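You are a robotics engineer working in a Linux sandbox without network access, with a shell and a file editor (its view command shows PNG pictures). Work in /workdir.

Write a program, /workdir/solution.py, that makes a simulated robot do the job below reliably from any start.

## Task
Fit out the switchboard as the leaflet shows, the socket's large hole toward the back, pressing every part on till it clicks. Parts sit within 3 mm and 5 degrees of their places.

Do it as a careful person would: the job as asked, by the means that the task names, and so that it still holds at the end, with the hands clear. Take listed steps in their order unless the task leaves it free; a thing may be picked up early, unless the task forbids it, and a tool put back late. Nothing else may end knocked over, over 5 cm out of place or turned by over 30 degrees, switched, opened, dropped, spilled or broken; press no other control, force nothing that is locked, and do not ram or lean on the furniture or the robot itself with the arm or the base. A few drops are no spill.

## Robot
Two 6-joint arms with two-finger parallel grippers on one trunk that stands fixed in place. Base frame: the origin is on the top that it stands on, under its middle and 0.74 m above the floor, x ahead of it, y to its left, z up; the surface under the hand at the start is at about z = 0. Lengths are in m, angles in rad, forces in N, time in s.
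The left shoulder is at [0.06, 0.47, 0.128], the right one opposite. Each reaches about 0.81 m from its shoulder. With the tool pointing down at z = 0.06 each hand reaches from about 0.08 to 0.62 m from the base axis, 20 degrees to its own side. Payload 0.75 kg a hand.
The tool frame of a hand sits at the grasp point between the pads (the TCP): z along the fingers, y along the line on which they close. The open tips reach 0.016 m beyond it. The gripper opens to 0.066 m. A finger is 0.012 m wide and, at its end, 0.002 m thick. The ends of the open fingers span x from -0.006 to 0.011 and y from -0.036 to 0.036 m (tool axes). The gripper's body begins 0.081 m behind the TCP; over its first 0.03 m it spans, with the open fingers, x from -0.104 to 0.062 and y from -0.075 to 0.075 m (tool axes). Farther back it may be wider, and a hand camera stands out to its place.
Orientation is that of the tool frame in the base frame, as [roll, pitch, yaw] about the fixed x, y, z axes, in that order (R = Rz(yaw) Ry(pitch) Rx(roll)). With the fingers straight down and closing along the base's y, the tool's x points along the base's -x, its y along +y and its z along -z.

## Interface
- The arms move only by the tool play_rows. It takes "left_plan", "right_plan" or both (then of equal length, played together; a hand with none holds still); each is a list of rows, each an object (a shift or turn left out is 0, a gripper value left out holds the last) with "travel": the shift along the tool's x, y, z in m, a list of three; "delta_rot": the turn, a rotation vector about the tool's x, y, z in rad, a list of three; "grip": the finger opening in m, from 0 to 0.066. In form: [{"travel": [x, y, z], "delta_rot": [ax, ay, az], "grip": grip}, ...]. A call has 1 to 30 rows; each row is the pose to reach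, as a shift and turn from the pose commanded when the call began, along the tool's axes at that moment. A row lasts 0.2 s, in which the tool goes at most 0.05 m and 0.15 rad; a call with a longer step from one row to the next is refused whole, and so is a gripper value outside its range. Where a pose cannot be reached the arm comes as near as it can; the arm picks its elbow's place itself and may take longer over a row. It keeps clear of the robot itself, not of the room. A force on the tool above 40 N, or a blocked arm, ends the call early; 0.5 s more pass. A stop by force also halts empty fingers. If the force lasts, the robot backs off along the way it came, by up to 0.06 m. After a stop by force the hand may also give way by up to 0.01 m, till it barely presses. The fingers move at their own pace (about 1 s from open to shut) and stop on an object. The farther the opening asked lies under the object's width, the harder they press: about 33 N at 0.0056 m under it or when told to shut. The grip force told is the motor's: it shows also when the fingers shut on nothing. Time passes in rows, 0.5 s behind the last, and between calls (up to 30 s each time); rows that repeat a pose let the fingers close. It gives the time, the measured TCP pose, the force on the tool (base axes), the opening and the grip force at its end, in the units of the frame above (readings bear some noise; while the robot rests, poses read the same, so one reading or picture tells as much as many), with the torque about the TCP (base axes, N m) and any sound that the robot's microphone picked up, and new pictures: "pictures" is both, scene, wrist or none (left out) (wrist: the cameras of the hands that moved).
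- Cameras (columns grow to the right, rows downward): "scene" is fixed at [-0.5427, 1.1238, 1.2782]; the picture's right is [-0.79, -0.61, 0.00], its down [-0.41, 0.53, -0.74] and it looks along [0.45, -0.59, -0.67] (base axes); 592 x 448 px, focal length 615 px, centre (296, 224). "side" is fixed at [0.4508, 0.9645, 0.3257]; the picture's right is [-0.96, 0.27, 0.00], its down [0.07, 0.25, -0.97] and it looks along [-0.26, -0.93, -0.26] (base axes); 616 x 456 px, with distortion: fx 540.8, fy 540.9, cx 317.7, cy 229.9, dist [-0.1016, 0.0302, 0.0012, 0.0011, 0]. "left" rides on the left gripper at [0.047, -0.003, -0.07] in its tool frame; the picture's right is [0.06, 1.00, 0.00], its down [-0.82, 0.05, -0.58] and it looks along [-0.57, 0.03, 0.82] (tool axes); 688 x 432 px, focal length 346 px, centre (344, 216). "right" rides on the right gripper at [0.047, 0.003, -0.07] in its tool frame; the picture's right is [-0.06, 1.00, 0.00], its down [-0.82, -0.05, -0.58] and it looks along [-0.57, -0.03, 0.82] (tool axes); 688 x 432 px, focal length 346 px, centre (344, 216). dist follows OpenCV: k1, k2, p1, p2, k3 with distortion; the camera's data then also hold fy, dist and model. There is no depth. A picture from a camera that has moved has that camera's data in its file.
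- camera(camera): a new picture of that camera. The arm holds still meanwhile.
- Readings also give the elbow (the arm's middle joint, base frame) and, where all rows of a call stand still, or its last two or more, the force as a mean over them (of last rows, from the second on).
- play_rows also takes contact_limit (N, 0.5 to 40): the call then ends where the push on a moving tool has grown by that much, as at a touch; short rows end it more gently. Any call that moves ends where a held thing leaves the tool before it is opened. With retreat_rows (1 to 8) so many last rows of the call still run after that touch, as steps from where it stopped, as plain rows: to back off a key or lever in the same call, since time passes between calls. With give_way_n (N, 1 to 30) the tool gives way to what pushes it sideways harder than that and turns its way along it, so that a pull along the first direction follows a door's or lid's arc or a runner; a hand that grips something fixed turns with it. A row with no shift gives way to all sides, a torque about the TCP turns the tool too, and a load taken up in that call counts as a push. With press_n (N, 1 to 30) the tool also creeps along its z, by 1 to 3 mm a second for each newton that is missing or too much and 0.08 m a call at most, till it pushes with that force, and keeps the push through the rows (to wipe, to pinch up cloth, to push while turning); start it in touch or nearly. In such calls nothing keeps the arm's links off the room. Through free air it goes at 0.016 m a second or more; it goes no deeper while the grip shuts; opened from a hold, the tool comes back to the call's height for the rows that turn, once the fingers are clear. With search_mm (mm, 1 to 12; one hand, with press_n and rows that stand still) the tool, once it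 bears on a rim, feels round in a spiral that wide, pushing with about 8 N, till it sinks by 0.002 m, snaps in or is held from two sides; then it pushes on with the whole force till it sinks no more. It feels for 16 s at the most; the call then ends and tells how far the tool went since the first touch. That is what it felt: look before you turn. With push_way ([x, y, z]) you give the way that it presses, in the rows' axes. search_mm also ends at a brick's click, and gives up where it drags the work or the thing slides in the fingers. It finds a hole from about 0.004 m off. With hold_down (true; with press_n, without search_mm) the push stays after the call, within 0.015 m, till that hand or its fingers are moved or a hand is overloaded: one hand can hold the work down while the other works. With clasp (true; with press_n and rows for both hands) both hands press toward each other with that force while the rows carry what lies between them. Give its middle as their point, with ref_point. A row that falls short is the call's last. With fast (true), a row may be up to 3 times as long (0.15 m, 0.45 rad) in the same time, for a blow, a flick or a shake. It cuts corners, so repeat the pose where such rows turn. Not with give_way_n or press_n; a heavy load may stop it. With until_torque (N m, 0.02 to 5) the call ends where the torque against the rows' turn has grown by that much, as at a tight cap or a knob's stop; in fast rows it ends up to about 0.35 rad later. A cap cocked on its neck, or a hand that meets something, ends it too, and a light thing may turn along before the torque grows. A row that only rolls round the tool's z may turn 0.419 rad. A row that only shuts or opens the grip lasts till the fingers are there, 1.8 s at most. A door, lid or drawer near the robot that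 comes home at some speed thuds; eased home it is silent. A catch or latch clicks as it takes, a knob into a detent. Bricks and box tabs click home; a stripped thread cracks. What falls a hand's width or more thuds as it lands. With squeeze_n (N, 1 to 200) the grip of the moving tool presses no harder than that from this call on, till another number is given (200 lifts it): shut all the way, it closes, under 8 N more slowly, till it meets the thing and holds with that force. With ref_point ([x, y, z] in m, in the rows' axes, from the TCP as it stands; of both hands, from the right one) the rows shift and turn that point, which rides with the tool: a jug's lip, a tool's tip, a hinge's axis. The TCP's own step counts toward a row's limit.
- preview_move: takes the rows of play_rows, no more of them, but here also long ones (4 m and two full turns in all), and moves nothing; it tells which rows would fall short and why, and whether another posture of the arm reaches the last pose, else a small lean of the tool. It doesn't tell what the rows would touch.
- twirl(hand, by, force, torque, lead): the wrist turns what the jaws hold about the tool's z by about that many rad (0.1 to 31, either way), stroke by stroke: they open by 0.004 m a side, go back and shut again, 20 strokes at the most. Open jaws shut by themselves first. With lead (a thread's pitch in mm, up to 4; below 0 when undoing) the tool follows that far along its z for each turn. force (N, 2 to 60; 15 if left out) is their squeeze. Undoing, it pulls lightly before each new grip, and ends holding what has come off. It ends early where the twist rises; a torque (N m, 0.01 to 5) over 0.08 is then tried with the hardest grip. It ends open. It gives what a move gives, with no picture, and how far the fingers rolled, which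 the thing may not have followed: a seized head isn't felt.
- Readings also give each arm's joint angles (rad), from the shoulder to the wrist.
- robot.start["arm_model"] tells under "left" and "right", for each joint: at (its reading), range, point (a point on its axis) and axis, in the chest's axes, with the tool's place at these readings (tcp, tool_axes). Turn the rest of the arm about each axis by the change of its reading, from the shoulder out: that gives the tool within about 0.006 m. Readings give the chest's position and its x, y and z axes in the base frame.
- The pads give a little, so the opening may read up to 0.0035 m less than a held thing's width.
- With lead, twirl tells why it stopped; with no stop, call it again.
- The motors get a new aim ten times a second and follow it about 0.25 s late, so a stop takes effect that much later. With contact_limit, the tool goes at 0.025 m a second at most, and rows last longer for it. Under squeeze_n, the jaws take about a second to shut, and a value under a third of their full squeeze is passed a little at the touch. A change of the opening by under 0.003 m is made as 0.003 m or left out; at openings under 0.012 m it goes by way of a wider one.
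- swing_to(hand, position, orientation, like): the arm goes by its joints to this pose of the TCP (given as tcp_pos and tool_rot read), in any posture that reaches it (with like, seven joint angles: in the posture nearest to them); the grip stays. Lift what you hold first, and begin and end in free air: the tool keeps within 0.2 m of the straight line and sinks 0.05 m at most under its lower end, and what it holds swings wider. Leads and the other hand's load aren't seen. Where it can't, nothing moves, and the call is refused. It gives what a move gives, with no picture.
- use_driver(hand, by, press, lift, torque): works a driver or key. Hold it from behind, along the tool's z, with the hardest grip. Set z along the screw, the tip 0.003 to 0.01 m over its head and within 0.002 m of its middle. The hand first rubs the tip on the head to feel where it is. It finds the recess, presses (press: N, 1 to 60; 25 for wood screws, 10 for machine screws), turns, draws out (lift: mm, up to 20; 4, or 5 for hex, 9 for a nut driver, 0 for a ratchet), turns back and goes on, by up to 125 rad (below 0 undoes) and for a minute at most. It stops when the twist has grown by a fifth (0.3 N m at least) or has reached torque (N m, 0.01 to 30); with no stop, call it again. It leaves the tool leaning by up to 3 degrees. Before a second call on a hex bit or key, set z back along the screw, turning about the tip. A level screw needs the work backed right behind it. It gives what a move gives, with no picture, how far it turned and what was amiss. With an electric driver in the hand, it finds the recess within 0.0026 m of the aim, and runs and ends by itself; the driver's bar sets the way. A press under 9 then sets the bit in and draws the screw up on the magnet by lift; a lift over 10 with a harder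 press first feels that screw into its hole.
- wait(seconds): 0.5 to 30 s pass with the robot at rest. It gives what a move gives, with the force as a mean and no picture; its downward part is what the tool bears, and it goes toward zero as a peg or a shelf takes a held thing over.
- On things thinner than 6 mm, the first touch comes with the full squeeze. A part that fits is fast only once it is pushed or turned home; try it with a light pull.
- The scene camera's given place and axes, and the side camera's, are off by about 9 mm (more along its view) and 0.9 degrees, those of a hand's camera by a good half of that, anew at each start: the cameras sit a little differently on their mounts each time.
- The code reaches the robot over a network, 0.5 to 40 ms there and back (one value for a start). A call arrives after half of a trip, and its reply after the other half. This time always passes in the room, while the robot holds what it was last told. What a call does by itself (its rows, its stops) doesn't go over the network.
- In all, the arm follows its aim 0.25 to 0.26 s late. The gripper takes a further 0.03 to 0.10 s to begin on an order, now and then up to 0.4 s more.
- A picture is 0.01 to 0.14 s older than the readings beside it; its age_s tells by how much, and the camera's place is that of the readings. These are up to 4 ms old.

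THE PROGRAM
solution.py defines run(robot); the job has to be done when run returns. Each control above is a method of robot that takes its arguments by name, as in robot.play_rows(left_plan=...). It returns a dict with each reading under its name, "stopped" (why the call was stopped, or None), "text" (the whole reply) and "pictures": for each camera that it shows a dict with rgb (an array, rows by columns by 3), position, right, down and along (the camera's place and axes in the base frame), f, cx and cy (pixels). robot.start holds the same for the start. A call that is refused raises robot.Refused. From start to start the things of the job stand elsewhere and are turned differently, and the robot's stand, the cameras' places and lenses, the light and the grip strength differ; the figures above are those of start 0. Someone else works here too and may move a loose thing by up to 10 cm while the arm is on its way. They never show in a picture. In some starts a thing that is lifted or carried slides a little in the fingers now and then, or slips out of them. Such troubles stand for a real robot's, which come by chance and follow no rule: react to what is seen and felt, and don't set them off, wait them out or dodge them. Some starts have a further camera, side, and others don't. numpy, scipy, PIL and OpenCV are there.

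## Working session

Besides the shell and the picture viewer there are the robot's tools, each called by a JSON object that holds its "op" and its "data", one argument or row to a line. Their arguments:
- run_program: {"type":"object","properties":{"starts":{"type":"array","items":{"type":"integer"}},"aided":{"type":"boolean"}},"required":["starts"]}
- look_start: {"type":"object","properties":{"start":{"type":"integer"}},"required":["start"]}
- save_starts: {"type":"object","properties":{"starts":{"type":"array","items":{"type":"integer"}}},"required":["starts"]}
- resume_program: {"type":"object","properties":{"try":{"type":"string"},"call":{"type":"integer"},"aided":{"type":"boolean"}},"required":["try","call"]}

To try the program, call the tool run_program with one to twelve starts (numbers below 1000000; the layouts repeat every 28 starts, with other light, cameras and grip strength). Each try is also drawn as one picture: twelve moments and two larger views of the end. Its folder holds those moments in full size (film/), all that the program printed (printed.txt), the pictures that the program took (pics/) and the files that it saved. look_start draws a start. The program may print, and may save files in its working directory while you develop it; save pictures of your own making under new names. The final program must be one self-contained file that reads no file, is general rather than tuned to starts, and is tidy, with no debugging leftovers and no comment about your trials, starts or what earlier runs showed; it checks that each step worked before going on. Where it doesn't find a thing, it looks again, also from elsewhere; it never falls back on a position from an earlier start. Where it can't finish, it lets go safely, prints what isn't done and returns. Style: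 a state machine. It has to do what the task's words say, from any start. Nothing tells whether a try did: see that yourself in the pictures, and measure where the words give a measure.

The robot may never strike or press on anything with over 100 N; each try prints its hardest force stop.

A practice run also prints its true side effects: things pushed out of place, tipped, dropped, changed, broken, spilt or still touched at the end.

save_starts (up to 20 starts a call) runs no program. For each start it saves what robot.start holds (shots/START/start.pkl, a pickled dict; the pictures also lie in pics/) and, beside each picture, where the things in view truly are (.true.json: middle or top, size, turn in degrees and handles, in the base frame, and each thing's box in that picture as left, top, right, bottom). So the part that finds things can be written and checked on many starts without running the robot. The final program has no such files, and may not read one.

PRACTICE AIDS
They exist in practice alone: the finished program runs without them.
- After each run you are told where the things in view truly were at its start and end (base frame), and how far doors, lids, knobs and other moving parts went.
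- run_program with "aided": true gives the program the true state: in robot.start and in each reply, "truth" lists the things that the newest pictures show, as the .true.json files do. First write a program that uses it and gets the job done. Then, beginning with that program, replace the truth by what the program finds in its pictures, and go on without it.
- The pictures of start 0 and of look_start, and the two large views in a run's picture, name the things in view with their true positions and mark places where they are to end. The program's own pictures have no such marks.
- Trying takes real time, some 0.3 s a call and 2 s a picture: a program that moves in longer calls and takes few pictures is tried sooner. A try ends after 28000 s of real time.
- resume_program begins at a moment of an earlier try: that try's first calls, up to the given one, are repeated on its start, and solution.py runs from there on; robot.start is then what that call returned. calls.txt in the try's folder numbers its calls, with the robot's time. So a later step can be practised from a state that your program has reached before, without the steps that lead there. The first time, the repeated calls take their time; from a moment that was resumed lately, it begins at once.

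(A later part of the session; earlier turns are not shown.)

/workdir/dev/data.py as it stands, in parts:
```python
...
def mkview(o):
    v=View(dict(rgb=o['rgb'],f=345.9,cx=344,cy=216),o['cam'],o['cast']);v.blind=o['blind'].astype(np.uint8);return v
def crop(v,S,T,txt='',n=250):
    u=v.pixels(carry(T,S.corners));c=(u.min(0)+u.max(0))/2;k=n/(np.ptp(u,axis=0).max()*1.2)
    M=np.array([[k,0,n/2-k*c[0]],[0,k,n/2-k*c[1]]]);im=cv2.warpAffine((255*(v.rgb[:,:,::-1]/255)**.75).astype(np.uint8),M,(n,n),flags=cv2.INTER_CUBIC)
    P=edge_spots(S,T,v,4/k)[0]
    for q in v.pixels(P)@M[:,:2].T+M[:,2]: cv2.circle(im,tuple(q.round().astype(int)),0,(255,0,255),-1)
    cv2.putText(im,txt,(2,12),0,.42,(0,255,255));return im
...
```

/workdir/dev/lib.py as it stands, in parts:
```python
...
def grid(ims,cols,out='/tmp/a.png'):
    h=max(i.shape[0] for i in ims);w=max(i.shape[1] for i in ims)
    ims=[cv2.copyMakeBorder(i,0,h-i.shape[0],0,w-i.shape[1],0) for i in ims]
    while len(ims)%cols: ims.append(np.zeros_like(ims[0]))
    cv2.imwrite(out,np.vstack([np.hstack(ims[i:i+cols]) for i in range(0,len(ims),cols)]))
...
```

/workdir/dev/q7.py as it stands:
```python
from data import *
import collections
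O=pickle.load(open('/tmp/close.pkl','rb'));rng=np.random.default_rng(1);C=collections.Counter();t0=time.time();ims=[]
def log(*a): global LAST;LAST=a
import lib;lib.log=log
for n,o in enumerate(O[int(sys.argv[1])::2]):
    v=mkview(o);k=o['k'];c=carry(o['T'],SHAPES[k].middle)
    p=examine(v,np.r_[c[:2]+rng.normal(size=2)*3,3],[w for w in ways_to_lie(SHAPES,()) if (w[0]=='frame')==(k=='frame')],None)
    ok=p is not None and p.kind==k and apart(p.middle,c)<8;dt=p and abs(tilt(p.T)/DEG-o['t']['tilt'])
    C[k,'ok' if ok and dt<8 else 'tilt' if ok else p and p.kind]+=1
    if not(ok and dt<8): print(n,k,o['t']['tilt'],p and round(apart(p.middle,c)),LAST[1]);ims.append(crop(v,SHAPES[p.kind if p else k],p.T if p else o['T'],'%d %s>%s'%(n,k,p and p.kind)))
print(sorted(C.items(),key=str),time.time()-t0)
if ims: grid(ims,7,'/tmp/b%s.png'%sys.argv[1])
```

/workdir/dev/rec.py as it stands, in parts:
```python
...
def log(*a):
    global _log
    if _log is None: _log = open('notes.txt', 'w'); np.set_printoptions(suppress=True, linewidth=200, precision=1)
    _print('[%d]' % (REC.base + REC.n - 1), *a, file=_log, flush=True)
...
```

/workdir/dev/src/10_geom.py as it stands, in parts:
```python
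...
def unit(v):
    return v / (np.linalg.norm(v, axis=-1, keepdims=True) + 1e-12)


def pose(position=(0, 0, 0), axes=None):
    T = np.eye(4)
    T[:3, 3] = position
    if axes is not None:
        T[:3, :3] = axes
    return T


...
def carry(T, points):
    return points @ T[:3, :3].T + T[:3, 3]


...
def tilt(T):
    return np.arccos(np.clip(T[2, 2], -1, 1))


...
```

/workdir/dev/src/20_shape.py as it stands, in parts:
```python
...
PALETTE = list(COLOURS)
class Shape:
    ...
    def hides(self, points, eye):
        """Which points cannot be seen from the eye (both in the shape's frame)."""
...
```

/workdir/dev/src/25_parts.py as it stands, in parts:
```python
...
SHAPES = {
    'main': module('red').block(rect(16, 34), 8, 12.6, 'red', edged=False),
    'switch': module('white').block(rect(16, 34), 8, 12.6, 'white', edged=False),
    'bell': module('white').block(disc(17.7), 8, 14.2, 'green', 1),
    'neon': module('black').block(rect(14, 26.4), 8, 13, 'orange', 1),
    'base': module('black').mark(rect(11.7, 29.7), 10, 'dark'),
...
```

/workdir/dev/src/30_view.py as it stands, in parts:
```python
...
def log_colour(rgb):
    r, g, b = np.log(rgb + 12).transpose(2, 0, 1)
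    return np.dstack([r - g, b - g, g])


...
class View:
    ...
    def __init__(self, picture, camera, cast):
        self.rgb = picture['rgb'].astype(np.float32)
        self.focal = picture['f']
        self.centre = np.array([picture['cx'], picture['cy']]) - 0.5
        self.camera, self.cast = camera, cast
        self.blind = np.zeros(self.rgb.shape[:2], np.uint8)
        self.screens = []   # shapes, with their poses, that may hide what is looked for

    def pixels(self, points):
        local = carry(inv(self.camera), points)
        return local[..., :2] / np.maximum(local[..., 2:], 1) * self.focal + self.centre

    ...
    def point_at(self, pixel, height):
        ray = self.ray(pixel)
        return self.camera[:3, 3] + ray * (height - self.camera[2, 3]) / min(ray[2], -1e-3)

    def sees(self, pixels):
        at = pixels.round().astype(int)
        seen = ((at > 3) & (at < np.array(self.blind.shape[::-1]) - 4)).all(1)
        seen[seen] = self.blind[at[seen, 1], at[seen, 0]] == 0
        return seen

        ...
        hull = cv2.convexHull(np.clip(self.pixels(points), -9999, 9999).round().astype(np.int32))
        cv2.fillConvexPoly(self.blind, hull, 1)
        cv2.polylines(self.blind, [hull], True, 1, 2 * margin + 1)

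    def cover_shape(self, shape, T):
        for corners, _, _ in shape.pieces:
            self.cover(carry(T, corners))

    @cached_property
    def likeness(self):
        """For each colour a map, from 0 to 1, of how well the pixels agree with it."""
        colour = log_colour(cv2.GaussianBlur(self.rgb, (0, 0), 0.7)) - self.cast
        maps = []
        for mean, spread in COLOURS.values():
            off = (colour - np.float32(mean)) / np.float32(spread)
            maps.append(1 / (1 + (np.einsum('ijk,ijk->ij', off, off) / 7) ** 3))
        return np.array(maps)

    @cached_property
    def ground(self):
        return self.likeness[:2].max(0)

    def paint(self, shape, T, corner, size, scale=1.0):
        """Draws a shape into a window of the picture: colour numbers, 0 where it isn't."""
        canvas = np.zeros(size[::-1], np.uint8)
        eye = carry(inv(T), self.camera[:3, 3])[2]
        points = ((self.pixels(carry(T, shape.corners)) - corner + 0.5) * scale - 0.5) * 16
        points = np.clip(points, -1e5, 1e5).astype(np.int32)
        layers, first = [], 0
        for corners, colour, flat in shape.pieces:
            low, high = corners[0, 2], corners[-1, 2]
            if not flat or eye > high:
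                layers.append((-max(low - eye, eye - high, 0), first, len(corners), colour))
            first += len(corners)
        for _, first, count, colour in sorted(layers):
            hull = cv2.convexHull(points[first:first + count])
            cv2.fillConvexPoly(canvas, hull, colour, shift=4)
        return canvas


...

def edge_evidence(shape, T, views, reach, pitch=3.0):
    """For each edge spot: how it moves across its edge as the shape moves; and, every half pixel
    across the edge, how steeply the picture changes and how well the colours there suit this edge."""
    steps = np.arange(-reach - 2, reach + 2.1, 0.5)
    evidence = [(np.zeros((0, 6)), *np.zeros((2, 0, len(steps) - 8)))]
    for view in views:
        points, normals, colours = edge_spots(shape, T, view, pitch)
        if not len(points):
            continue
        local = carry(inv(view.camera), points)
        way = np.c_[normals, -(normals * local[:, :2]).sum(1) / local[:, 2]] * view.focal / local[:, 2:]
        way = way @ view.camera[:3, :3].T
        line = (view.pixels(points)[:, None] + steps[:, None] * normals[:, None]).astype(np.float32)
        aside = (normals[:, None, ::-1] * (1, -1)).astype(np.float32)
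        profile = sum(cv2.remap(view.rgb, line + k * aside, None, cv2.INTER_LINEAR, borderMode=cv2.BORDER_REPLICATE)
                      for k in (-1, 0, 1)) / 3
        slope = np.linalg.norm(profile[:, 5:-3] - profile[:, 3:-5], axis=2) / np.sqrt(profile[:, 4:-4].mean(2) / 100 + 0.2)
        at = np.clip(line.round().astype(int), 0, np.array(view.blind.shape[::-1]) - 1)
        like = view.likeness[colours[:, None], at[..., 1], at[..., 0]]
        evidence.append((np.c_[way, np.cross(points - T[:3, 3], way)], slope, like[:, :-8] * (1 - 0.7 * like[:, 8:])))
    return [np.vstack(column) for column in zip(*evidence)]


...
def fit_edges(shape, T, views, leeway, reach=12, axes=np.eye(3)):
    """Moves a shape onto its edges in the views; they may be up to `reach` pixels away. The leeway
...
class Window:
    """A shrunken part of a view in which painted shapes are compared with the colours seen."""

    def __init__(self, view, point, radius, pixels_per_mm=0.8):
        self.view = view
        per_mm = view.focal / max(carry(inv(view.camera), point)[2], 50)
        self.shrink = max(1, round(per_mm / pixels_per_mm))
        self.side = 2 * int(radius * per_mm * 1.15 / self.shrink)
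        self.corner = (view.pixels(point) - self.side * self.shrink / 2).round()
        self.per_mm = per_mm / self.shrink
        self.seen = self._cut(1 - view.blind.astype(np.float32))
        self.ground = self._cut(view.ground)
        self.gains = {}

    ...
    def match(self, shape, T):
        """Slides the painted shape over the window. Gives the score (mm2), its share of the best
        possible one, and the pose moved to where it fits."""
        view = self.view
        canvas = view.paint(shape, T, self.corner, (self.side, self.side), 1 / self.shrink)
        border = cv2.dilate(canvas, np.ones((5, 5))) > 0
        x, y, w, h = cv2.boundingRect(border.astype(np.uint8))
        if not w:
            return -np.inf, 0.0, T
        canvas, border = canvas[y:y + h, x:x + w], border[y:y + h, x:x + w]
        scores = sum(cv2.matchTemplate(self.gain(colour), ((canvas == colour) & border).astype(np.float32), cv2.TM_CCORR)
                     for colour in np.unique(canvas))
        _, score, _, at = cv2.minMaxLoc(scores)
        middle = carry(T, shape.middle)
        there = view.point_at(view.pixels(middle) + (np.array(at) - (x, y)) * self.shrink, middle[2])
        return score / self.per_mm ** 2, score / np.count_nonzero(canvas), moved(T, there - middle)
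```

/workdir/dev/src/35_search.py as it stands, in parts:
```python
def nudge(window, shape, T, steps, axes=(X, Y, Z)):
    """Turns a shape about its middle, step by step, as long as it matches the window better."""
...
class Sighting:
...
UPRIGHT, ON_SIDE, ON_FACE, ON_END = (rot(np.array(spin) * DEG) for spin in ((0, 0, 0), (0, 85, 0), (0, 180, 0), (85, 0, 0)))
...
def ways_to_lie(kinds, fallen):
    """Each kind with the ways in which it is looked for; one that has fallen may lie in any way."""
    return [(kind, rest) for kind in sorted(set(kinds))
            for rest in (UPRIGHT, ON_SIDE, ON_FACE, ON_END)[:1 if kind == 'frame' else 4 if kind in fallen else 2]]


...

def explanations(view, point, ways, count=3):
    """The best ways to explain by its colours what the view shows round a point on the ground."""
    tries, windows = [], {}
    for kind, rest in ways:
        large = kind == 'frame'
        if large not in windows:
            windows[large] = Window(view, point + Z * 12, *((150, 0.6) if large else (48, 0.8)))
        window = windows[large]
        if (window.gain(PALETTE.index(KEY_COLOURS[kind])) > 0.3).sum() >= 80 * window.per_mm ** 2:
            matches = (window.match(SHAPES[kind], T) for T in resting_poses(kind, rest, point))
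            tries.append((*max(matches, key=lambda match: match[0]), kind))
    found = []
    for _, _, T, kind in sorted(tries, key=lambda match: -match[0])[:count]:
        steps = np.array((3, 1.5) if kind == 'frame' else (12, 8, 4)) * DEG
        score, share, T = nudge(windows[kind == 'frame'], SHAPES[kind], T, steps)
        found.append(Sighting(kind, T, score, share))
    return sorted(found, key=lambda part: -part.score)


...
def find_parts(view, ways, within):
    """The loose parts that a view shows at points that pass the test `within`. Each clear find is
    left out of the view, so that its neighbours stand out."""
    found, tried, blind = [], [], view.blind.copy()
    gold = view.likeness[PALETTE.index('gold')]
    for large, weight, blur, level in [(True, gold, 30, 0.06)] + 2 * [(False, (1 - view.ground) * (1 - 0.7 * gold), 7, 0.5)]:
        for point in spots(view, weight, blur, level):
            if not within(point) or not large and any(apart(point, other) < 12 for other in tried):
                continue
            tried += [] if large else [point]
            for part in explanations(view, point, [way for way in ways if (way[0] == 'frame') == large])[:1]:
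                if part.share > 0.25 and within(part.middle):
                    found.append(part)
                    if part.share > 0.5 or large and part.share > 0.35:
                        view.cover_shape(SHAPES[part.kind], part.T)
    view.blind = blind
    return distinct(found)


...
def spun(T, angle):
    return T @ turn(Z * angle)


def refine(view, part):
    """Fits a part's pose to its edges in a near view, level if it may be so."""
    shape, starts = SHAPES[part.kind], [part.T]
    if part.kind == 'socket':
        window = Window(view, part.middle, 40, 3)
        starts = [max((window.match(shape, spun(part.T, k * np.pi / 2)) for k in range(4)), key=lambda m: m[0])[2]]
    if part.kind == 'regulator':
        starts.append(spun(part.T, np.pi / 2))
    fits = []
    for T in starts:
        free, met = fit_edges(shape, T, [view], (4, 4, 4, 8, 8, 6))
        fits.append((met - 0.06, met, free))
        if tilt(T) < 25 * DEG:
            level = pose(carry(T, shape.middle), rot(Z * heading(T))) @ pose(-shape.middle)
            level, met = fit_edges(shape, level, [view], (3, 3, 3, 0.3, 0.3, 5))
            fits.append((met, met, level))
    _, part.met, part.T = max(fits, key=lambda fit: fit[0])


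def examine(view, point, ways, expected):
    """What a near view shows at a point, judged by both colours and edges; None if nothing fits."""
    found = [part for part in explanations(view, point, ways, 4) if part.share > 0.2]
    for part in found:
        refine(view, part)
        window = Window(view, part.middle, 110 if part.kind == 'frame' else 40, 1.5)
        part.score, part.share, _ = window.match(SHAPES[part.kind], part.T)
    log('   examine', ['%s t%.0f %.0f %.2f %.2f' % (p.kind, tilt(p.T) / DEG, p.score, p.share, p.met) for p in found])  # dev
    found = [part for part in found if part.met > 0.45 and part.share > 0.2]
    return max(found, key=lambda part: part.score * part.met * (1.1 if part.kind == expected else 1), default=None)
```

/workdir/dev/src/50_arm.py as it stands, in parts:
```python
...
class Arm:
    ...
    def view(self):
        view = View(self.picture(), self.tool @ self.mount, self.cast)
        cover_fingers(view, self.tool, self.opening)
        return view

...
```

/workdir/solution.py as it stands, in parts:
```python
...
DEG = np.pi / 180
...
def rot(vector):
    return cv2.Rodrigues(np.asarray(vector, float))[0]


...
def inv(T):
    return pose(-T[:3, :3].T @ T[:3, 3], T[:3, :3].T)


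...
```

```bash
cd /workdir/dev; python3 - <<'E'
import re
p='src/30_view.py';s=open(p).read()
s=s.replace('''    def __init__(self, view, point, radius, pixels_per_mm=0.8):
        self.view = view
''','''    def __init__(self, view, point, radius, pixels_per_mm=0.8, slide=np.inf):
        self.view, self.slide = view, slide
''')
s=s.replace('''        _, score, _, at = cv2.minMaxLoc(scores)
        middle = carry(T, shape.middle)
        there = view.point_at(view.pixels(middle) + (np.array(at) - (x, y)) * self.shrink, middle[2])
''','''        middle = carry(T, shape.middle)
        centred = (x, y) + self.side / 2 - (view.pixels(middle) - self.corner) / self.shrink
        rows, columns = np.ogrid[:scores.shape[0], :scores.shape[1]]
        astray = np.hypot(columns - centred[0], rows - centred[1]) - self.slide * self.per_mm
        _, score, _, at = cv2.minMaxLoc(scores - 100 * np.maximum(astray, 0))
        there = view.point_at(view.pixels(middle) + (np.array(at) - (x, y)) * self.shrink, middle[2])
''')
open(p,'w').write(s)
p='src/35_search.py';s=open(p).read()
s=s.replace('''def explanations(view, point, ways, count=3):
    """The best ways to explain by its colours what the view shows round a point on the ground."""
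''','''def explanations(view, point, ways, slide, expected=None):
    """The best ways to explain by its colours what the view shows round a point on the ground."""
''')
s=s.replace('''*((150, 0.6) if large else (48, 0.8)))''','''*((150, 0.6, 3 * slide) if large else (48, 0.8, slide)))''')
s=s.replace('''    for _, _, T, kind in sorted(tries, key=lambda match: -match[0])[:count]:
        steps = np.array((3, 1.5) if kind == 'frame' else (12, 8, 4)) * DEG
        score, share, T = nudge(windows[kind == 'frame'], SHAPES[kind], T, steps)
        found.append(Sighting(kind, T, score, share))
''','''    for rank, (_, _, T, kind) in enumerate(sorted(tries, key=lambda match: -match[0])):
        if rank < 3 or kind == expected:
            steps = np.array((3, 1.5) if kind == 'frame' else (12, 8, 4)) * DEG
            score, share, T = nudge(windows[kind == 'frame'], SHAPES[kind], T, steps)
            found.append(Sighting(kind, T, score, share))
''')
s=s.replace('''if (way[0] == 'frame') == large])[:1]''','''if (way[0] == 'frame') == large], 30)[:1]''')
s=s.replace("explanations(view, point, ways, 4) if","explanations(view, point, ways, 16, expected) if")
open(p,'w').write(s)
E
sed -i 's/==(k=='"'"'frame'"'"')\],None)/==(k=='"'"'frame'"'"')],k)/' q7.py
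ls /tmp/close.pkl; (python3 q7.py 0 > /tmp/o0 2>&1 & python3 q7.py 1 > /tmp/o1 2>&1; wait); cut -c1-260 /tmp/o0 /tmp/o1
```

```text
/tmp/close.pkl
Traceback (most recent call last):
  File "/workdir/dev/q7.py", line 8, in <module>
    p=examine(v,np.r_[c[:2]+rng.normal(size=2)*3,3],[w for w in ways_to_lie(SHAPES,()) if (w[0]=='frame')==(k=='frame')],k)
  File "/workdir/dev/src/35_search.py", line 155, in examine
    found = [part for part in explanations(view, point, ways, 16, expected) if part.share > 0.2]
                              ~~~~~~~~~~~~^^^^^^^^^^^^^^^^^^^^^^^^^^^^^^^^^
  File "/workdir/dev/src/35_search.py", line 76, in explanations
    tries.append((*max(matches, key=lambda match: match[0]), kind))
                   ~~~^^^^^^^^^^^^^^^^^^^^^^^^^^^^^^^^^^^^^
  File "/workdir/dev/src/35_search.py", line 75, in <genexpr>
    matches = (window.match(SHAPES[kind], T) for T in resting_poses(kind, rest, point))
               ~~~~~~~~~~~~^^^^^^^^^^^^^^^^^
  File "/workdir/dev/src/30_view.py", line 232, in match
    centred = (x, y) + self.side / 2 - (view.pixels(middle) - self.corner) / self.shrink
              ~~~~~~~^~~~~~~~~~~~~~~
TypeError: can only concatenate tuple (not "float") to tuple
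Traceback (most recent call last):
  File "/workdir/dev/q7.py", line 8, in <module>
    p=examine(v,np.r_[c[:2]+rng.normal(size=2)*3,3],[w for w in ways_to_lie(SHAPES,()) if (w[0]=='frame')==(k=='frame')],k)
  File "/workdir/dev/src/35_search.py", line 155, in examine
    found = [part for part in explanations(view, point, ways, 16, expected) if part.share > 0.2]
                              ~~~~~~~~~~~~^^^^^^^^^^^^^^^^^^^^^^^^^^^^^^^^^
  File "/workdir/dev/src/35_search.py", line 76, in explanations
    tries.append((*max(matches, key=lambda match: match[0]), kind))
                   ~~~^^^^^^^^^^^^^^^^^^^^^^^^^^^^^^^^^^^^^
  File "/workdir/dev/src/35_search.py", line 75, in <genexpr>
    matches = (window.match(SHAPES[kind], T) for T in resting_poses(kind, rest, point))
               ~~~~~~~~~~~~^^^^^^^^^^^^^^^^^
  File "/workdir/dev/src/30_view.py", line 232, in match
    centred = (x, y) + self.side / 2 - (view.pixels(middle) - self.corner) / self.shrink
              ~~~~~~~^~~~~~~~~~~~~~~
TypeError: can only concatenate tuple (not "float") to tuple
```

```bash
cd /workdir/dev; sed -i 's|centred = (x, y) + self.side / 2 - (view.pixels(middle) - self.corner) / self.shrink|centred = self.side / 2 - (view.pixels(middle) - self.corner) / self.shrink + (x, y)|' src/30_view.py
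(python3 q7.py 0 > /tmp/o0 2>&1 & python3 q7.py 1 > /tmp/o1 2>&1; wait); cut -c1-260 /tmp/o0 /tmp/o1
```

```text
0 main 0 8 ['main t0 795 0.56 0.89', 'main t40 644 0.52 0.96']
13 switch 0 9 ['switch t0 1120 0.76 0.81', 'switch t53 960 0.77 0.80', 'bell t0 659 0.45 0.75']
23 frame 4 None []
34 main 84 9 ['main t70 977 0.71 0.86', 'knob t76 422 0.78 0.55', 'main t30 427 0.27 0.67', 'base t81 299 0.21 0.66']
43 base 0 9 ['base t0 1075 0.84 0.81', 'base t81 1148 0.88 0.79', 'neon t87 1090 0.78 0.66']
52 carrier 0 8 ['bell t0 282 0.25 0.53', 'switch t18 314 0.20 0.59', 'knob t0 294 0.38 0.32', 'carrier t75 323 0.39 0.67', 'carrier t0 189 0.20 0.83']
55 switch 84 2 ['switch t69 1019 0.79 0.79', 'socket t75 753 0.51 0.54', 'bell t74 901 0.69 0.62', 'switch t21 389 0.26 0.71']
56 switch 84 6 ['switch t66 1043 0.76 0.68', 'bell t83 914 0.62 0.70', 'socket t60 806 0.52 0.54', 'switch t44 556 0.40 0.42']
60 frame 0 22 ['frame t0 1169 0.25 0.94']
67 carrier 0 15 ['carrier t0 324 0.37 0.91', 'carrier t66 295 0.38 0.86', 'switch t0 251 0.22 0.35', 'bell t0 237 0.21 0.41']
71 switch 83 2 ['switch t70 1148 0.79 0.93', 'socket t69 1066 0.66 0.57', 'bell t74 944 0.66 0.73']
74 bell 0 9 ['bell t0 719 0.52 0.93', 'switch t0 386 0.28 0.92', 'carrier t10 205 0.26 0.68']
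75 switch 0 27 ['bell t0 573 0.40 0.95', 'switch t0 277 0.19 0.92', 'carrier t0 141 0.16 0.61']
78 switch 0 10 ['switch t0 989 0.72 0.94', 'switch t40 844 0.70 0.92', 'carrier t11 561 0.74 0.63', 'carrier t59 584 0.71 0.54']
87 carrier 0 8 ['carrier t0 479 0.58 0.89', 'carrier t43 334 0.46 0.74']
88 carrier 0 13 ['carrier t0 427 0.47 0.86', 'carrier t123 230 0.29 0.86', 'switch t12 245 0.20 0.45']
91 carrier 0 None []
92 switch 89 5 ['switch t72 1063 0.77 0.81', 'bell t88 830 0.56 0.74', 'switch t24 424 0.27 0.75', 'knob t31 453 0.60 0.34']
94 switch 89 4 ['switch t72 1096 0.76 0.82', 'bell t90 972 0.63 0.74', 'switch t35 537 0.36 0.44', 'knob t33 470 0.62 0.29']
97 switch 0 9 ['switch t0 594 0.40 0.92', 'bell t24 351 0.28 0.97', 'switch t57 484 0.36 0.64', 'carrier t22 337 0.43 0.74']
100 bell 101 1 ['switch t100 892 0.59 0.83', 'bell t90 940 0.62 0.80', 'base t67 665 0.54 0.52', 'bell t33 325 0.21 0.61']
104 neon 0 1 ['neon t9 999 0.68 0.95', 'base t114 466 0.35 0.77', 'neon t117 449 0.33 0.85']
107 switch 0 10 ['switch t34 797 0.58 0.74', 'bell t30 797 0.58 0.54', 'switch t52 764 0.56 0.60']
[(('base', 'base'), 1), (('base', 'ok'), 5), (('bell', 'bell'), 1), (('bell', 'ok'), 9), (('bell', 'tilt'), 1), (('carrier', 'carrier'), 4), (('carrier', 'ok'), 3), (('carrier', None), 1), (('frame', 'frame'), 1), (('frame', 'ok'), 8), (('frame', None), 1), ((
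3 switch 0 10 ['switch t0 1423 0.86 0.91', 'switch t38 1098 0.76 0.90', 'bell t0 811 0.50 0.85', 'carrier t14 636 0.73 0.66']
4 carrier 90 9 ['carrier t91 575 0.63 0.92']
21 carrier 0 10 ['carrier t23 487 0.61 0.81']
23 frame 4 None []
27 switch 0 9 ['switch t8 797 0.56 0.96', 'switch t60 767 0.44 0.83', 'carrier t86 638 0.58 0.72']
43 switch 0 11 ['switch t0 1146 0.78 0.93', 'switch t59 925 0.69 0.84', 'bell t0 731 0.50 0.87']
53 carrier 0 10 ['switch t0 460 0.29 0.71', 'bell t0 446 0.28 0.69']
60 base 84 11 ['base t84 588 0.37 0.96', 'neon t99 522 0.33 0.73', 'base t15 459 0.28 0.65']
61 frame 0 None []
71 frame 0 12 ['frame t0 1202 0.26 0.96']
72 frame 0 None []
73 switch 0 18 ['switch t0 908 0.60 0.88', 'switch t60 784 0.60 0.50', 'bell t0 667 0.44 0.87']
83 switch 89 1 ['switch t78 557 0.34 0.73', 'bell t62 489 0.32 0.53', 'knob t20 436 0.51 0.52', 'switch t26 376 0.23 0.45']
85 switch 89 2 ['switch t71 400 0.23 0.86', 'bell t66 389 0.23 0.80', 'knob t26 290 0.36 0.48']
89 carrier 0 25 ['carrier t0 283 0.31 0.86', 'carrier t65 294 0.39 0.53']
92 frame 0 9 ['frame t0 2576 0.55 0.90']
96 switch 0 9 ['switch t0 1399 0.83 0.90', 'switch t44 1123 0.80 0.98', 'bell t0 810 0.48 0.85', 'carrier t5 717 0.66 0.65']
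97 base 0 6 ['base t0 977 0.75 0.81', 'base t85 1077 0.83 0.78', 'neon t84 1001 0.73 0.68']
102 bell 101 10 ['switch t99 951 0.73 0.78', 'bell t100 971 0.73 0.78', 'bell t40 646 0.53 0.52', 'knob t21 588 0.82 0.49']
109 frame 0 None []
[(('base', 'base'), 1), (('base', 'ok'), 7), (('base', 'tilt'), 1), (('bell', 'bell'), 1), (('bell', 'ok'), 8), (('carrier', 'carrier'), 3), (('carrier', 'ok'), 6), (('carrier', 'switch'), 1), (('frame', 'frame'), 2), (('frame', 'ok'), 12), (('frame', None), 4
```

View /tmp/b0.png

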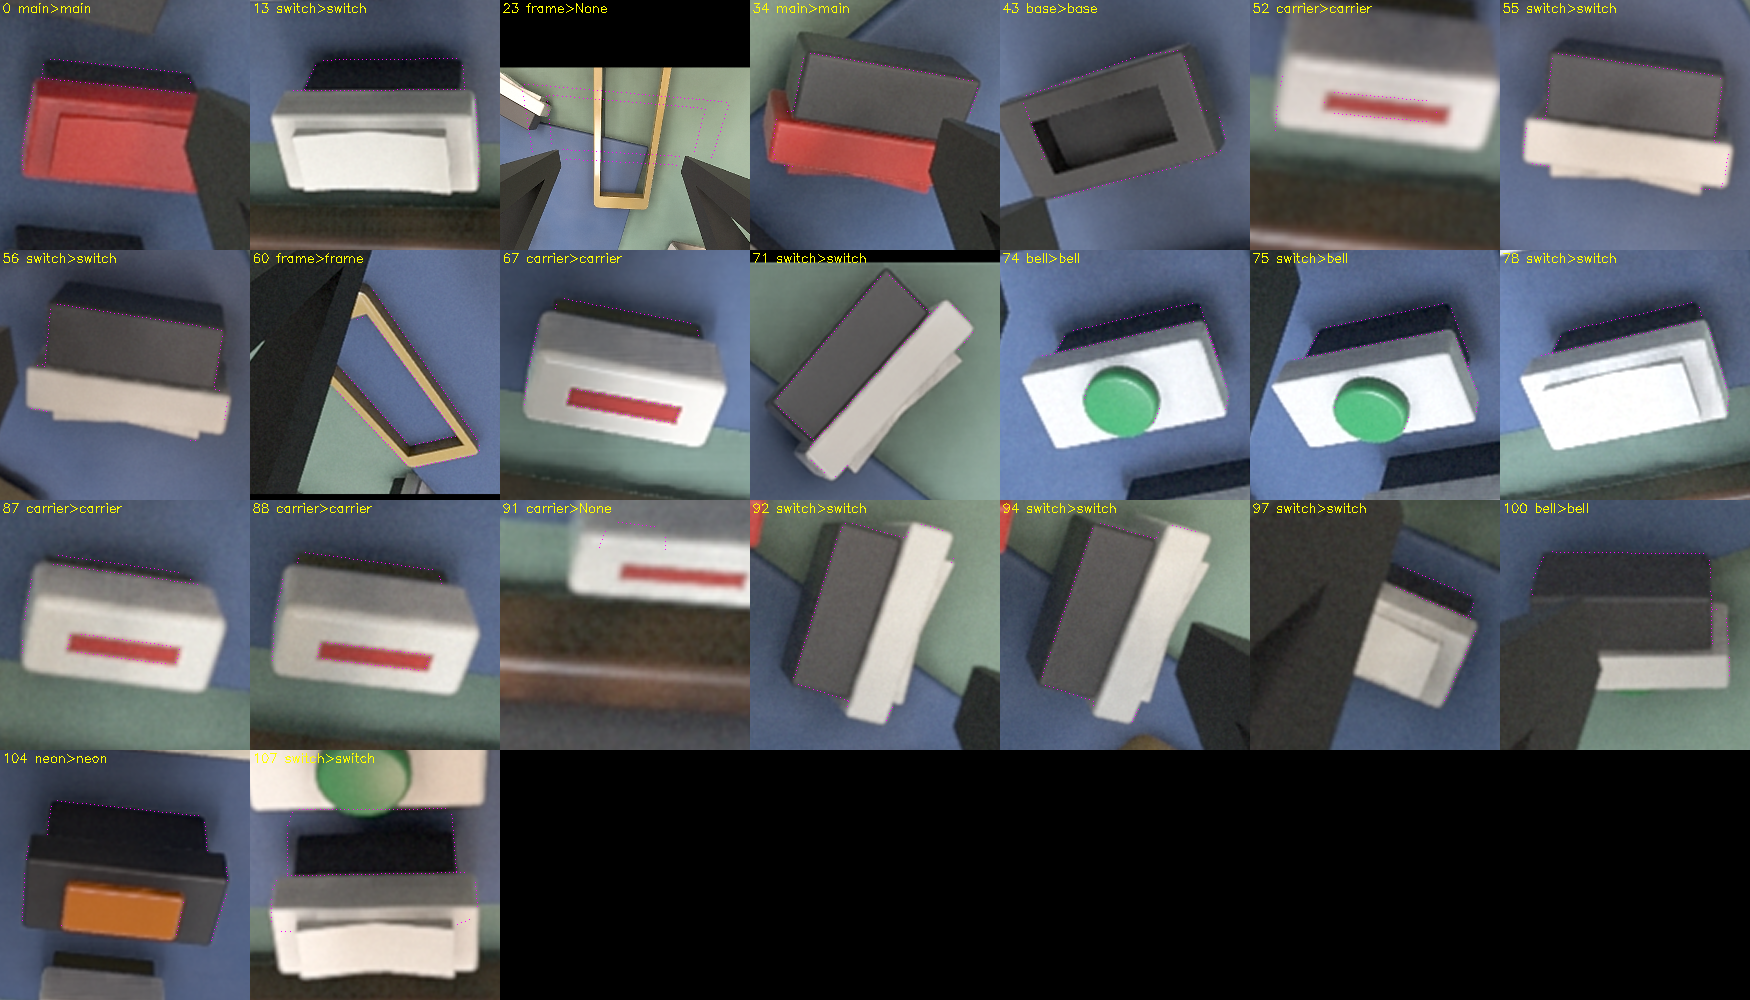

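View /tmp/b1.png

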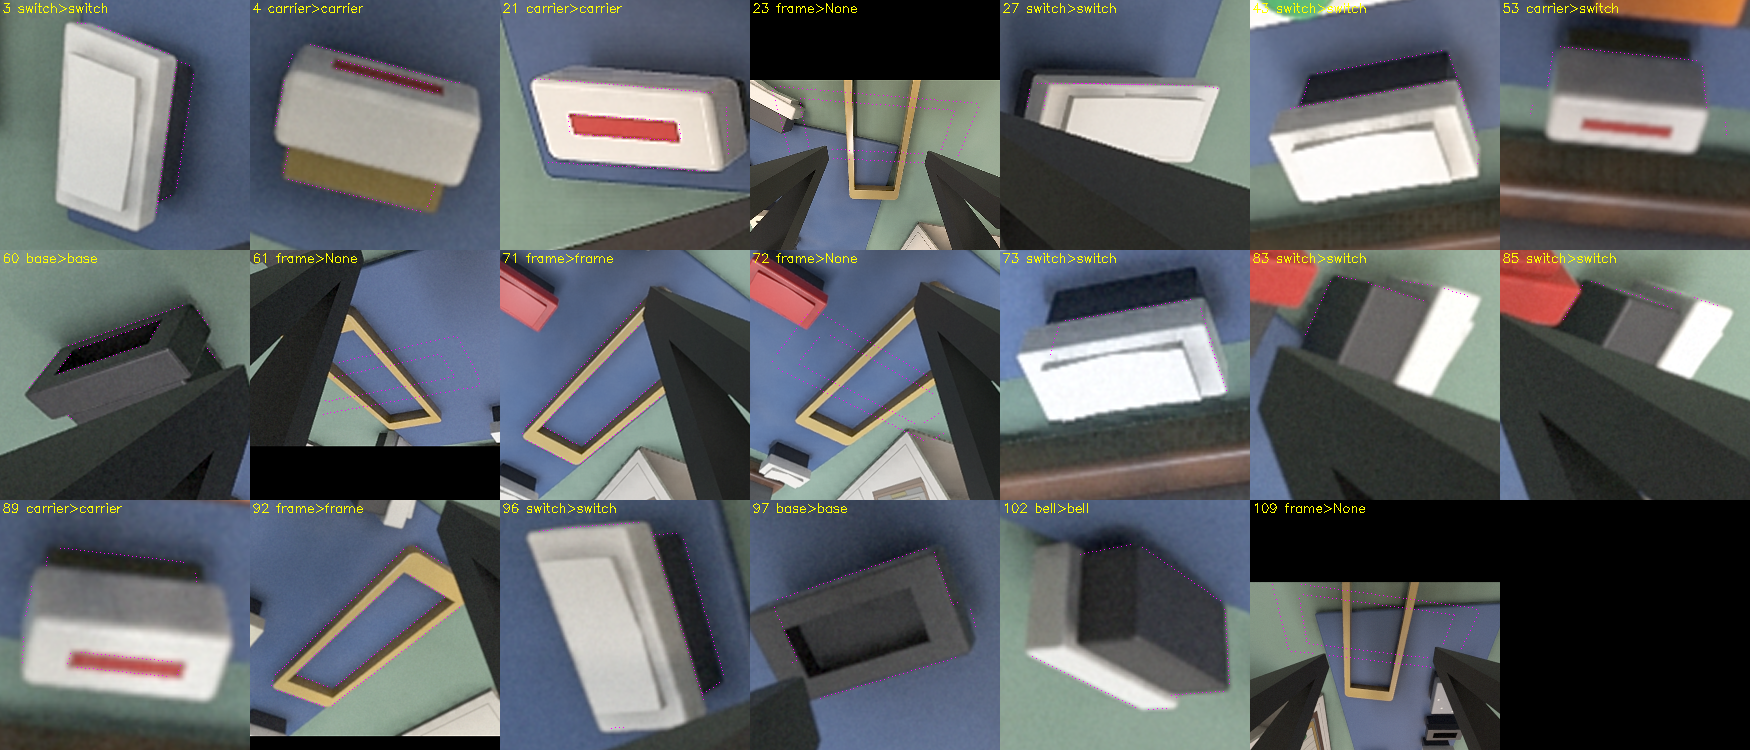

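```bash
cd /workdir/dev; cat > q8.py <<'E'
from data import *
O=pickle.load(open('/tmp/close.pkl','rb'));A={'frame':[],'carrier':[]}
for o in O:
    k=o['k']
    if k not in A: continue
    v=mkview(o);c=carry(o['T'],SHAPES[k].middle)
    p=examine(v,np.r_[c[:2],3],ways_to_lie([k],()),k)
    if p is None or p.met<.8: continue
    S=SHAPES[k];m=v.paint(S,p.T,0,v.blind.shape[::-1])==PALETTE.index('gold')
    m=cv2.erode(m.astype(np.uint8),np.ones((3,3)))>0;m&=v.blind==0
    col=(log_colour(cv2.GaussianBlur(v.rgb,(0,0),.7))-v.cast)[m]
    if len(col): A[k].append(col)
for k in A:
    c=np.vstack(A[k]);print(k,len(c))
    for lo in np.arange(3,5.6,.3):
        s=c[(c[:,2]>=lo)&(c[:,2]<lo+.3)]
        if len(s): print('%.1f'%lo,'%.2f'%(len(s)/len(c)),np.median(s,0),s.std(0))
E
python3 q8.py
```

```text
frame 220571
3.0 0.00 [ 0.14 -0.2   3.27] [0.04 0.11 0.01]
3.3 0.00 [ 0.17 -0.28  3.53] [0.05 0.18 0.07]
3.6 0.01 [ 0.12 -0.22  3.83] [0.06 0.2  0.07]
3.9 0.12 [ 0.14 -0.28  4.09] [0.04 0.15 0.08]
4.2 0.12 [ 0.15 -0.44  4.34] [0.05 0.13 0.09]
4.5 0.10 [ 0.17 -0.48  4.62] [0.05 0.12 0.09]
4.8 0.41 [ 0.18 -0.49  4.97] [0.03 0.07 0.08]
5.1 0.23 [ 0.17 -0.5   5.15] [0.02 0.08 0.05]
carrier 3183
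3.3 0.22 [-0.   -0.15  3.49] [0.04 0.08 0.06]
3.6 0.01 [-0.02 -0.02  3.64] [0.03 0.11 0.05]
3.9 0.00 [-0.02 -0.32  4.17] [0.01 0.01 0.01]
4.2 0.38 [ 0.17 -0.55  4.47] [0.04 0.1  0.04]
4.5 0.38 [ 0.18 -0.55  4.55] [0.02 0.06 0.07]
4.8 0.01 [ 0.12 -0.41  4.84] [0.01 0.04 0.03]
```

```bash
cd /workdir/dev; python3 - <<'E'
p='src/30_view.py';s=open(p).read()
s=s.replace('''    def paint(self, shape''','''    @cached_property
    def lines(self):
        """The picture's edges, one pixel wide and weighed by their steepness."""
        light = (np.sqrt(cv2.GaussianBlur(self.rgb, (0, 0), 0.8) + 20) * 200).astype(np.int16)
        dx, dy = (cv2.Sobel(light, cv2.CV_16S, *order) for order in ((1, 0), (0, 1)))
        steep = np.hypot(dx, dy).max(2)
        return (cv2.Canny(dx, dy, 100, 200, L2gradient=True) > 0) * steep / (steep + 250)

    def paint(self, shape''')
s=s.replace('''def edge_evidence(''','''def explained(shape, T, view):
    """How many pixels of the picture's edges lie on the shape's visible edges, inner ones included."""
    a, b, face1, face2, bevel, _, flat = shape.edges
    eye = carry(inv(T), view.camera[:3, 3])
    front = (((eye - a) * face1).sum(1) > 0) | (((eye - a) * face2).sum(1) > 0) & ~flat
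    corner = a + bevel[:, None] * unit(face1 + face2)
    points = np.vstack([np.linspace(start, start + way, int(3 * np.linalg.norm(way)) + 1)
                        for start, way in zip(corner[front], (b - a)[front])])
    pixels = view.pixels(carry(T, points[~shape.hides(points, eye)]))
    columns, rows = pixels[view.sees(pixels)].round().astype(int).T
    drawn = np.zeros_like(view.blind)
    drawn[rows, columns] = 1
    return (view.lines * cv2.dilate(drawn, np.ones((3, 3)))).sum()


def edge_evidence(''')
open(p,'w').write(s)
p='src/35_search.py';s=open(p).read()
i=s.index('def refine(')
s=s[:i]+'''def refine(view, part):
    """A part's likely poses, fitted to its edges in a near view: as it was found, and flat on the ground."""
    shape, starts = SHAPES[part.kind], [part.T]
    if part.kind == 'socket':
        window = Window(view, part.middle, 40, 3)
        starts = [max((window.match(shape, spun(part.T, k * np.pi / 2)) for k in range(4)), key=lambda m: m[0])[2]]
    if part.kind == 'regulator':
        starts.append(spun(part.T, np.pi / 2))
    window = Window(view, part.middle, 110 if part.kind == 'frame' else 40, 1.5, 4)
    for T in starts:
        fits = [(1.0, fit_edges(shape, T, [view], (4, 4, 4, 8, 8, 6)))]
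        for rest in (UPRIGHT, ON_SIDE, ON_FACE, ON_END):
            up = max((rest[2], rest[2] * (-1, -1, 1)), key=lambda up: up @ T[2, :3])
            spin = np.cross(T[:3, :3] @ up, Z)
            if up @ T[2, :3] > np.cos(28 * DEG):
                flat = pose(part.middle, rot(unit(spin) * np.arcsin(np.linalg.norm(spin))) @ T[:3, :3]) @ pose(-shape.middle)
                fits.append((1.15, fit_edges(shape, flat, [view], (3, 3, 3, 0.3, 0.3, 5))))
        for bonus, (T, met) in fits:
            score, share, _ = window.match(shape, T)
            yield bonus, explained(shape, T, view), Sighting(part.kind, T, score, share, met)


def examine(view, point, ways, expected):
    """What a near view shows at a point, judged by both colours and edges; None if nothing fits."""
    fits = [fit for part in explanations(view, point, ways, 16, expected) if part.share > 0.1 for fit in refine(view, part)]
    log('   examine', ['%s t%.0f %.0f %.2f %.2f e%.0f' % (p.kind, tilt(p.T) / DEG, p.score, p.share, p.met, e) for b, e, p in fits])  # dev
    return fits
'''
open(p,'w').write(s)
E
cat > q9.py <<'E'
from data import *
O=pickle.load(open('/tmp/close.pkl','rb'));rng=np.random.default_rng(1);R=[];t0=time.time()
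for n,o in list(enumerate(O))[int(sys.argv[1])::2]:
    v=mkview(o);k=o['k'];c=carry(o['T'],SHAPES[k].middle)
    F=examine(v,np.r_[c[:2]+rng.normal(size=2)*3,3],[w for w in ways_to_lie(SHAPES,()) if (w[0]=='frame')==(k=='frame')],k)
    R.append((n,k,o['t']['tilt'],c,[(b,e,vars(p)) for b,e,p in F]))
pickle.dump(R,open('/tmp/ex%s.pkl'%sys.argv[1],'wb'));print(len(R),time.time()-t0)
E
(python3 q9.py 0 & python3 q9.py 1; wait)
cat > q10.py <<'E'
from data import *
import collections
R=sorted(sum([pickle.load(open('/tmp/ex%d.pkl'%i,'rb')) for i in (0,1)],[]),key=lambda r:r[0])
def ev(key,show=False):
    C=collections.Counter();bad=[]
    for n,k,t,c,F in R:
        F=[(b,e,Sighting(**p)) for b,e,p in F];F=[f for f in F if f[2].met>.45 and f[2].share>.12]
        if not F: C['none']+=1;continue
        b,e,p=max(F,key=lambda f:key(*f,k));dt=abs(tilt(p.T)/DEG-t)
        r='kind' if p.kind!=k else 'ok' if dt<4 else 'tilt4' if dt<8 else 'tilt8' if dt<30 else 'flip';C[r]+=1
        if show and r not in('ok','tilt4'): print(n,k,t,r,['%s t%.0f %.0f %.2f e%.0f%s' % (q.kind, tilt(q.T) / DEG, q.score, q.met, e,'*'*(b>1)) for b,e,q in sorted(F,key=lambda f:-key(*f,k))[:4]]);bad.append((n,p))
    return sorted(C.items()),bad
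if __name__=='__main__':
  for pe,pm,ps,pb,ex in itertools.product((0,.5,1),(0,1),(.5,1),(0,1),(1,)):
    print(pe,pm,ps,pb,ex,ev(lambda b,e,p,k:e**pe*p.met**pm*max(p.score,0)**ps*b**pb*(ex if p.kind==k else 1))[0])
E
python3 q10.py
```

```text
110 91.69162034988403
110 93.97018074989319
0 0 0.5 0 1 [('flip', 9), ('kind', 10), ('ok', 158), ('tilt4', 18), ('tilt8', 25)]
0 0 0.5 1 1 [('flip', 2), ('kind', 11), ('ok', 180), ('tilt4', 14), ('tilt8', 13)]
0 0 1 0 1 [('flip', 9), ('kind', 10), ('ok', 158), ('tilt4', 18), ('tilt8', 25)]
0 0 1 1 1 [('flip', 3), ('kind', 11), ('ok', 177), ('tilt4', 14), ('tilt8', 15)]
0 1 0.5 0 1 [('flip', 2), ('kind', 9), ('ok', 177), ('tilt4', 21), ('tilt8', 11)]
0 1 0.5 1 1 [('flip', 2), ('kind', 8), ('ok', 190), ('tilt4', 13), ('tilt8', 7)]
0 1 1 0 1 [('flip', 2), ('kind', 8), ('ok', 180), ('tilt4', 18), ('tilt8', 12)]
0 1 1 1 1 [('flip', 2), ('kind', 7), ('ok', 189), ('tilt4', 12), ('tilt8', 10)]
0.5 0 0.5 0 1 [('flip', 7), ('kind', 27), ('ok', 158), ('tilt4', 17), ('tilt8', 11)]
0.5 0 0.5 1 1 [('flip', 2), ('kind', 24), ('ok', 177), ('tilt4', 14), ('tilt8', 3)]
0.5 0 1 0 1 [('flip', 6), ('kind', 14), ('ok', 166), ('tilt4', 19), ('tilt8', 15)]
0.5 0 1 1 1 [('flip', 3), ('kind', 12), ('ok', 187), ('tilt4', 15), ('tilt8', 3)]
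0.5 1 0.5 0 1 [('flip', 1), ('kind', 14), ('ok', 178), ('tilt4', 20), ('tilt8', 7)]
0.5 1 0.5 1 1 [('flip', 2), ('kind', 11), ('ok', 189), ('tilt4', 14), ('tilt8', 4)]
0.5 1 1 0 1 [('flip', 2), ('kind', 9), ('ok', 182), ('tilt4', 21), ('tilt8', 6)]
0.5 1 1 1 1 [('flip', 2), ('kind', 9), ('ok', 191), ('tilt4', 14), ('tilt8', 4)]
1 0 0.5 0 1 [('flip', 9), ('kind', 56), ('ok', 135), ('tilt4', 12), ('tilt8', 8)]
1 0 0.5 1 1 [('flip', 4), ('kind', 53), ('ok', 148), ('tilt4', 13), ('tilt8', 2)]
1 0 1 0 1 [('flip', 7), ('kind', 27), ('ok', 158), ('tilt4', 17), ('tilt8', 11)]
1 0 1 1 1 [('flip', 4), ('kind', 25), ('ok', 172), ('tilt4', 15), ('tilt8', 4)]
1 1 0.5 0 1 [('flip', 3), ('kind', 31), ('ok', 163), ('tilt4', 17), ('tilt8', 6)]
1 1 0.5 1 1 [('flip', 1), ('kind', 25), ('ok', 176), ('tilt4', 15), ('tilt8', 3)]
1 1 1 0 1 [('flip', 2), ('kind', 18), ('ok', 172), ('tilt4', 20), ('tilt8', 8)]
1 1 1 1 1 [('flip', 1), ('kind', 17), ('ok', 182), ('tilt4', 16), ('tilt8', 4)]
```

```bash
cd /workdir/dev; python3 - <<'E'
from q10 import *
r,bad=ev(lambda b,e,p,k:e**.5*p.met*max(p.score,0)*b*(1.1 if p.kind==k else 1),True);print(r)
O=pickle.load(open('/tmp/close.pkl','rb'))
grid([crop(mkview(O[n]),SHAPES[p.kind],p.T,'%d %s>%s t%.0f'%(n,O[n]['k'],p.kind,tilt(p.T)/DEG)) for n,p in bad],6)
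E
```

```text
43 carrier 0 tilt8 ['carrier t23 456 0.81 e99']
104 carrier 0 flip ['carrier t85 302 0.89 e61*', 'carrier t14 220 0.82 e108', 'carrier t0 182 0.83 e114*', 'carrier t75 321 0.67 e61']
107 carrier 0 kind ['regulator t0 446 0.75 e80*', 'switch t0 455 0.71 e80*', 'bell t0 444 0.69 e79*', 'bell t2 452 0.73 e79']
150 switch 0 kind ['bell t0 593 0.95 e182*', 'bell t1 570 0.94 e178', 'switch t0 284 0.92 e119*', 'switch t1 265 0.92 e121']
167 switch 89 tilt8 ['switch t78 563 0.73 e80', 'bell t85 490 0.55 e93*', 'switch t85 488 0.47 e86*', 'knob t20 407 0.52 e137']
171 switch 89 tilt8 ['switch t71 396 0.86 e92', 'bell t66 386 0.80 e91', 'switch t85 280 0.67 e99*', 'knob t26 285 0.48 e128']
182 carrier 0 kind ['switch t0 312 0.85 e99*', 'regulator t0 315 0.85 e95*', 'bell t0 305 0.85 e95*', 'switch t3 307 0.87 e94']
184 switch 89 tilt8 ['switch t72 1064 0.81 e139', 'bell t88 925 0.74 e260', 'switch t85 1023 0.68 e134*', 'bell t85 934 0.46 e143*']
188 switch 89 kind ['bell t90 1030 0.74 e276', 'switch t72 1087 0.82 e160', 'switch t85 1104 0.60 e176*', 'bell t85 1053 0.60 e187*']
198 switch 0 kind ['regulator t0 649 0.93 e135*', 'switch t0 592 0.95 e112*', 'bell t0 539 0.95 e144*', 'regulator t6 626 0.89 e134']
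200 bell 101 tilt8 ['bell t90 958 0.80 e149', 'switch t100 903 0.83 e169', 'bell t85 905 0.67 e130*', 'switch t85 910 0.67 e119*']
208 neon 0 tilt8 ['neon t9 912 0.95 e83', 'neon t0 828 0.84 e78*', 'neon t117 463 0.85 e110', 'neon t85 454 0.77 e94*']
214 switch 0 flip ['switch t34 811 0.74 e97', 'switch t52 779 0.60 e101', 'switch t0 665 0.64 e73*', 'bell t0 582 0.54 e109*']
[('flip', 2), ('kind', 5), ('ok', 193), ('tilt4', 14), ('tilt8', 6)]
```

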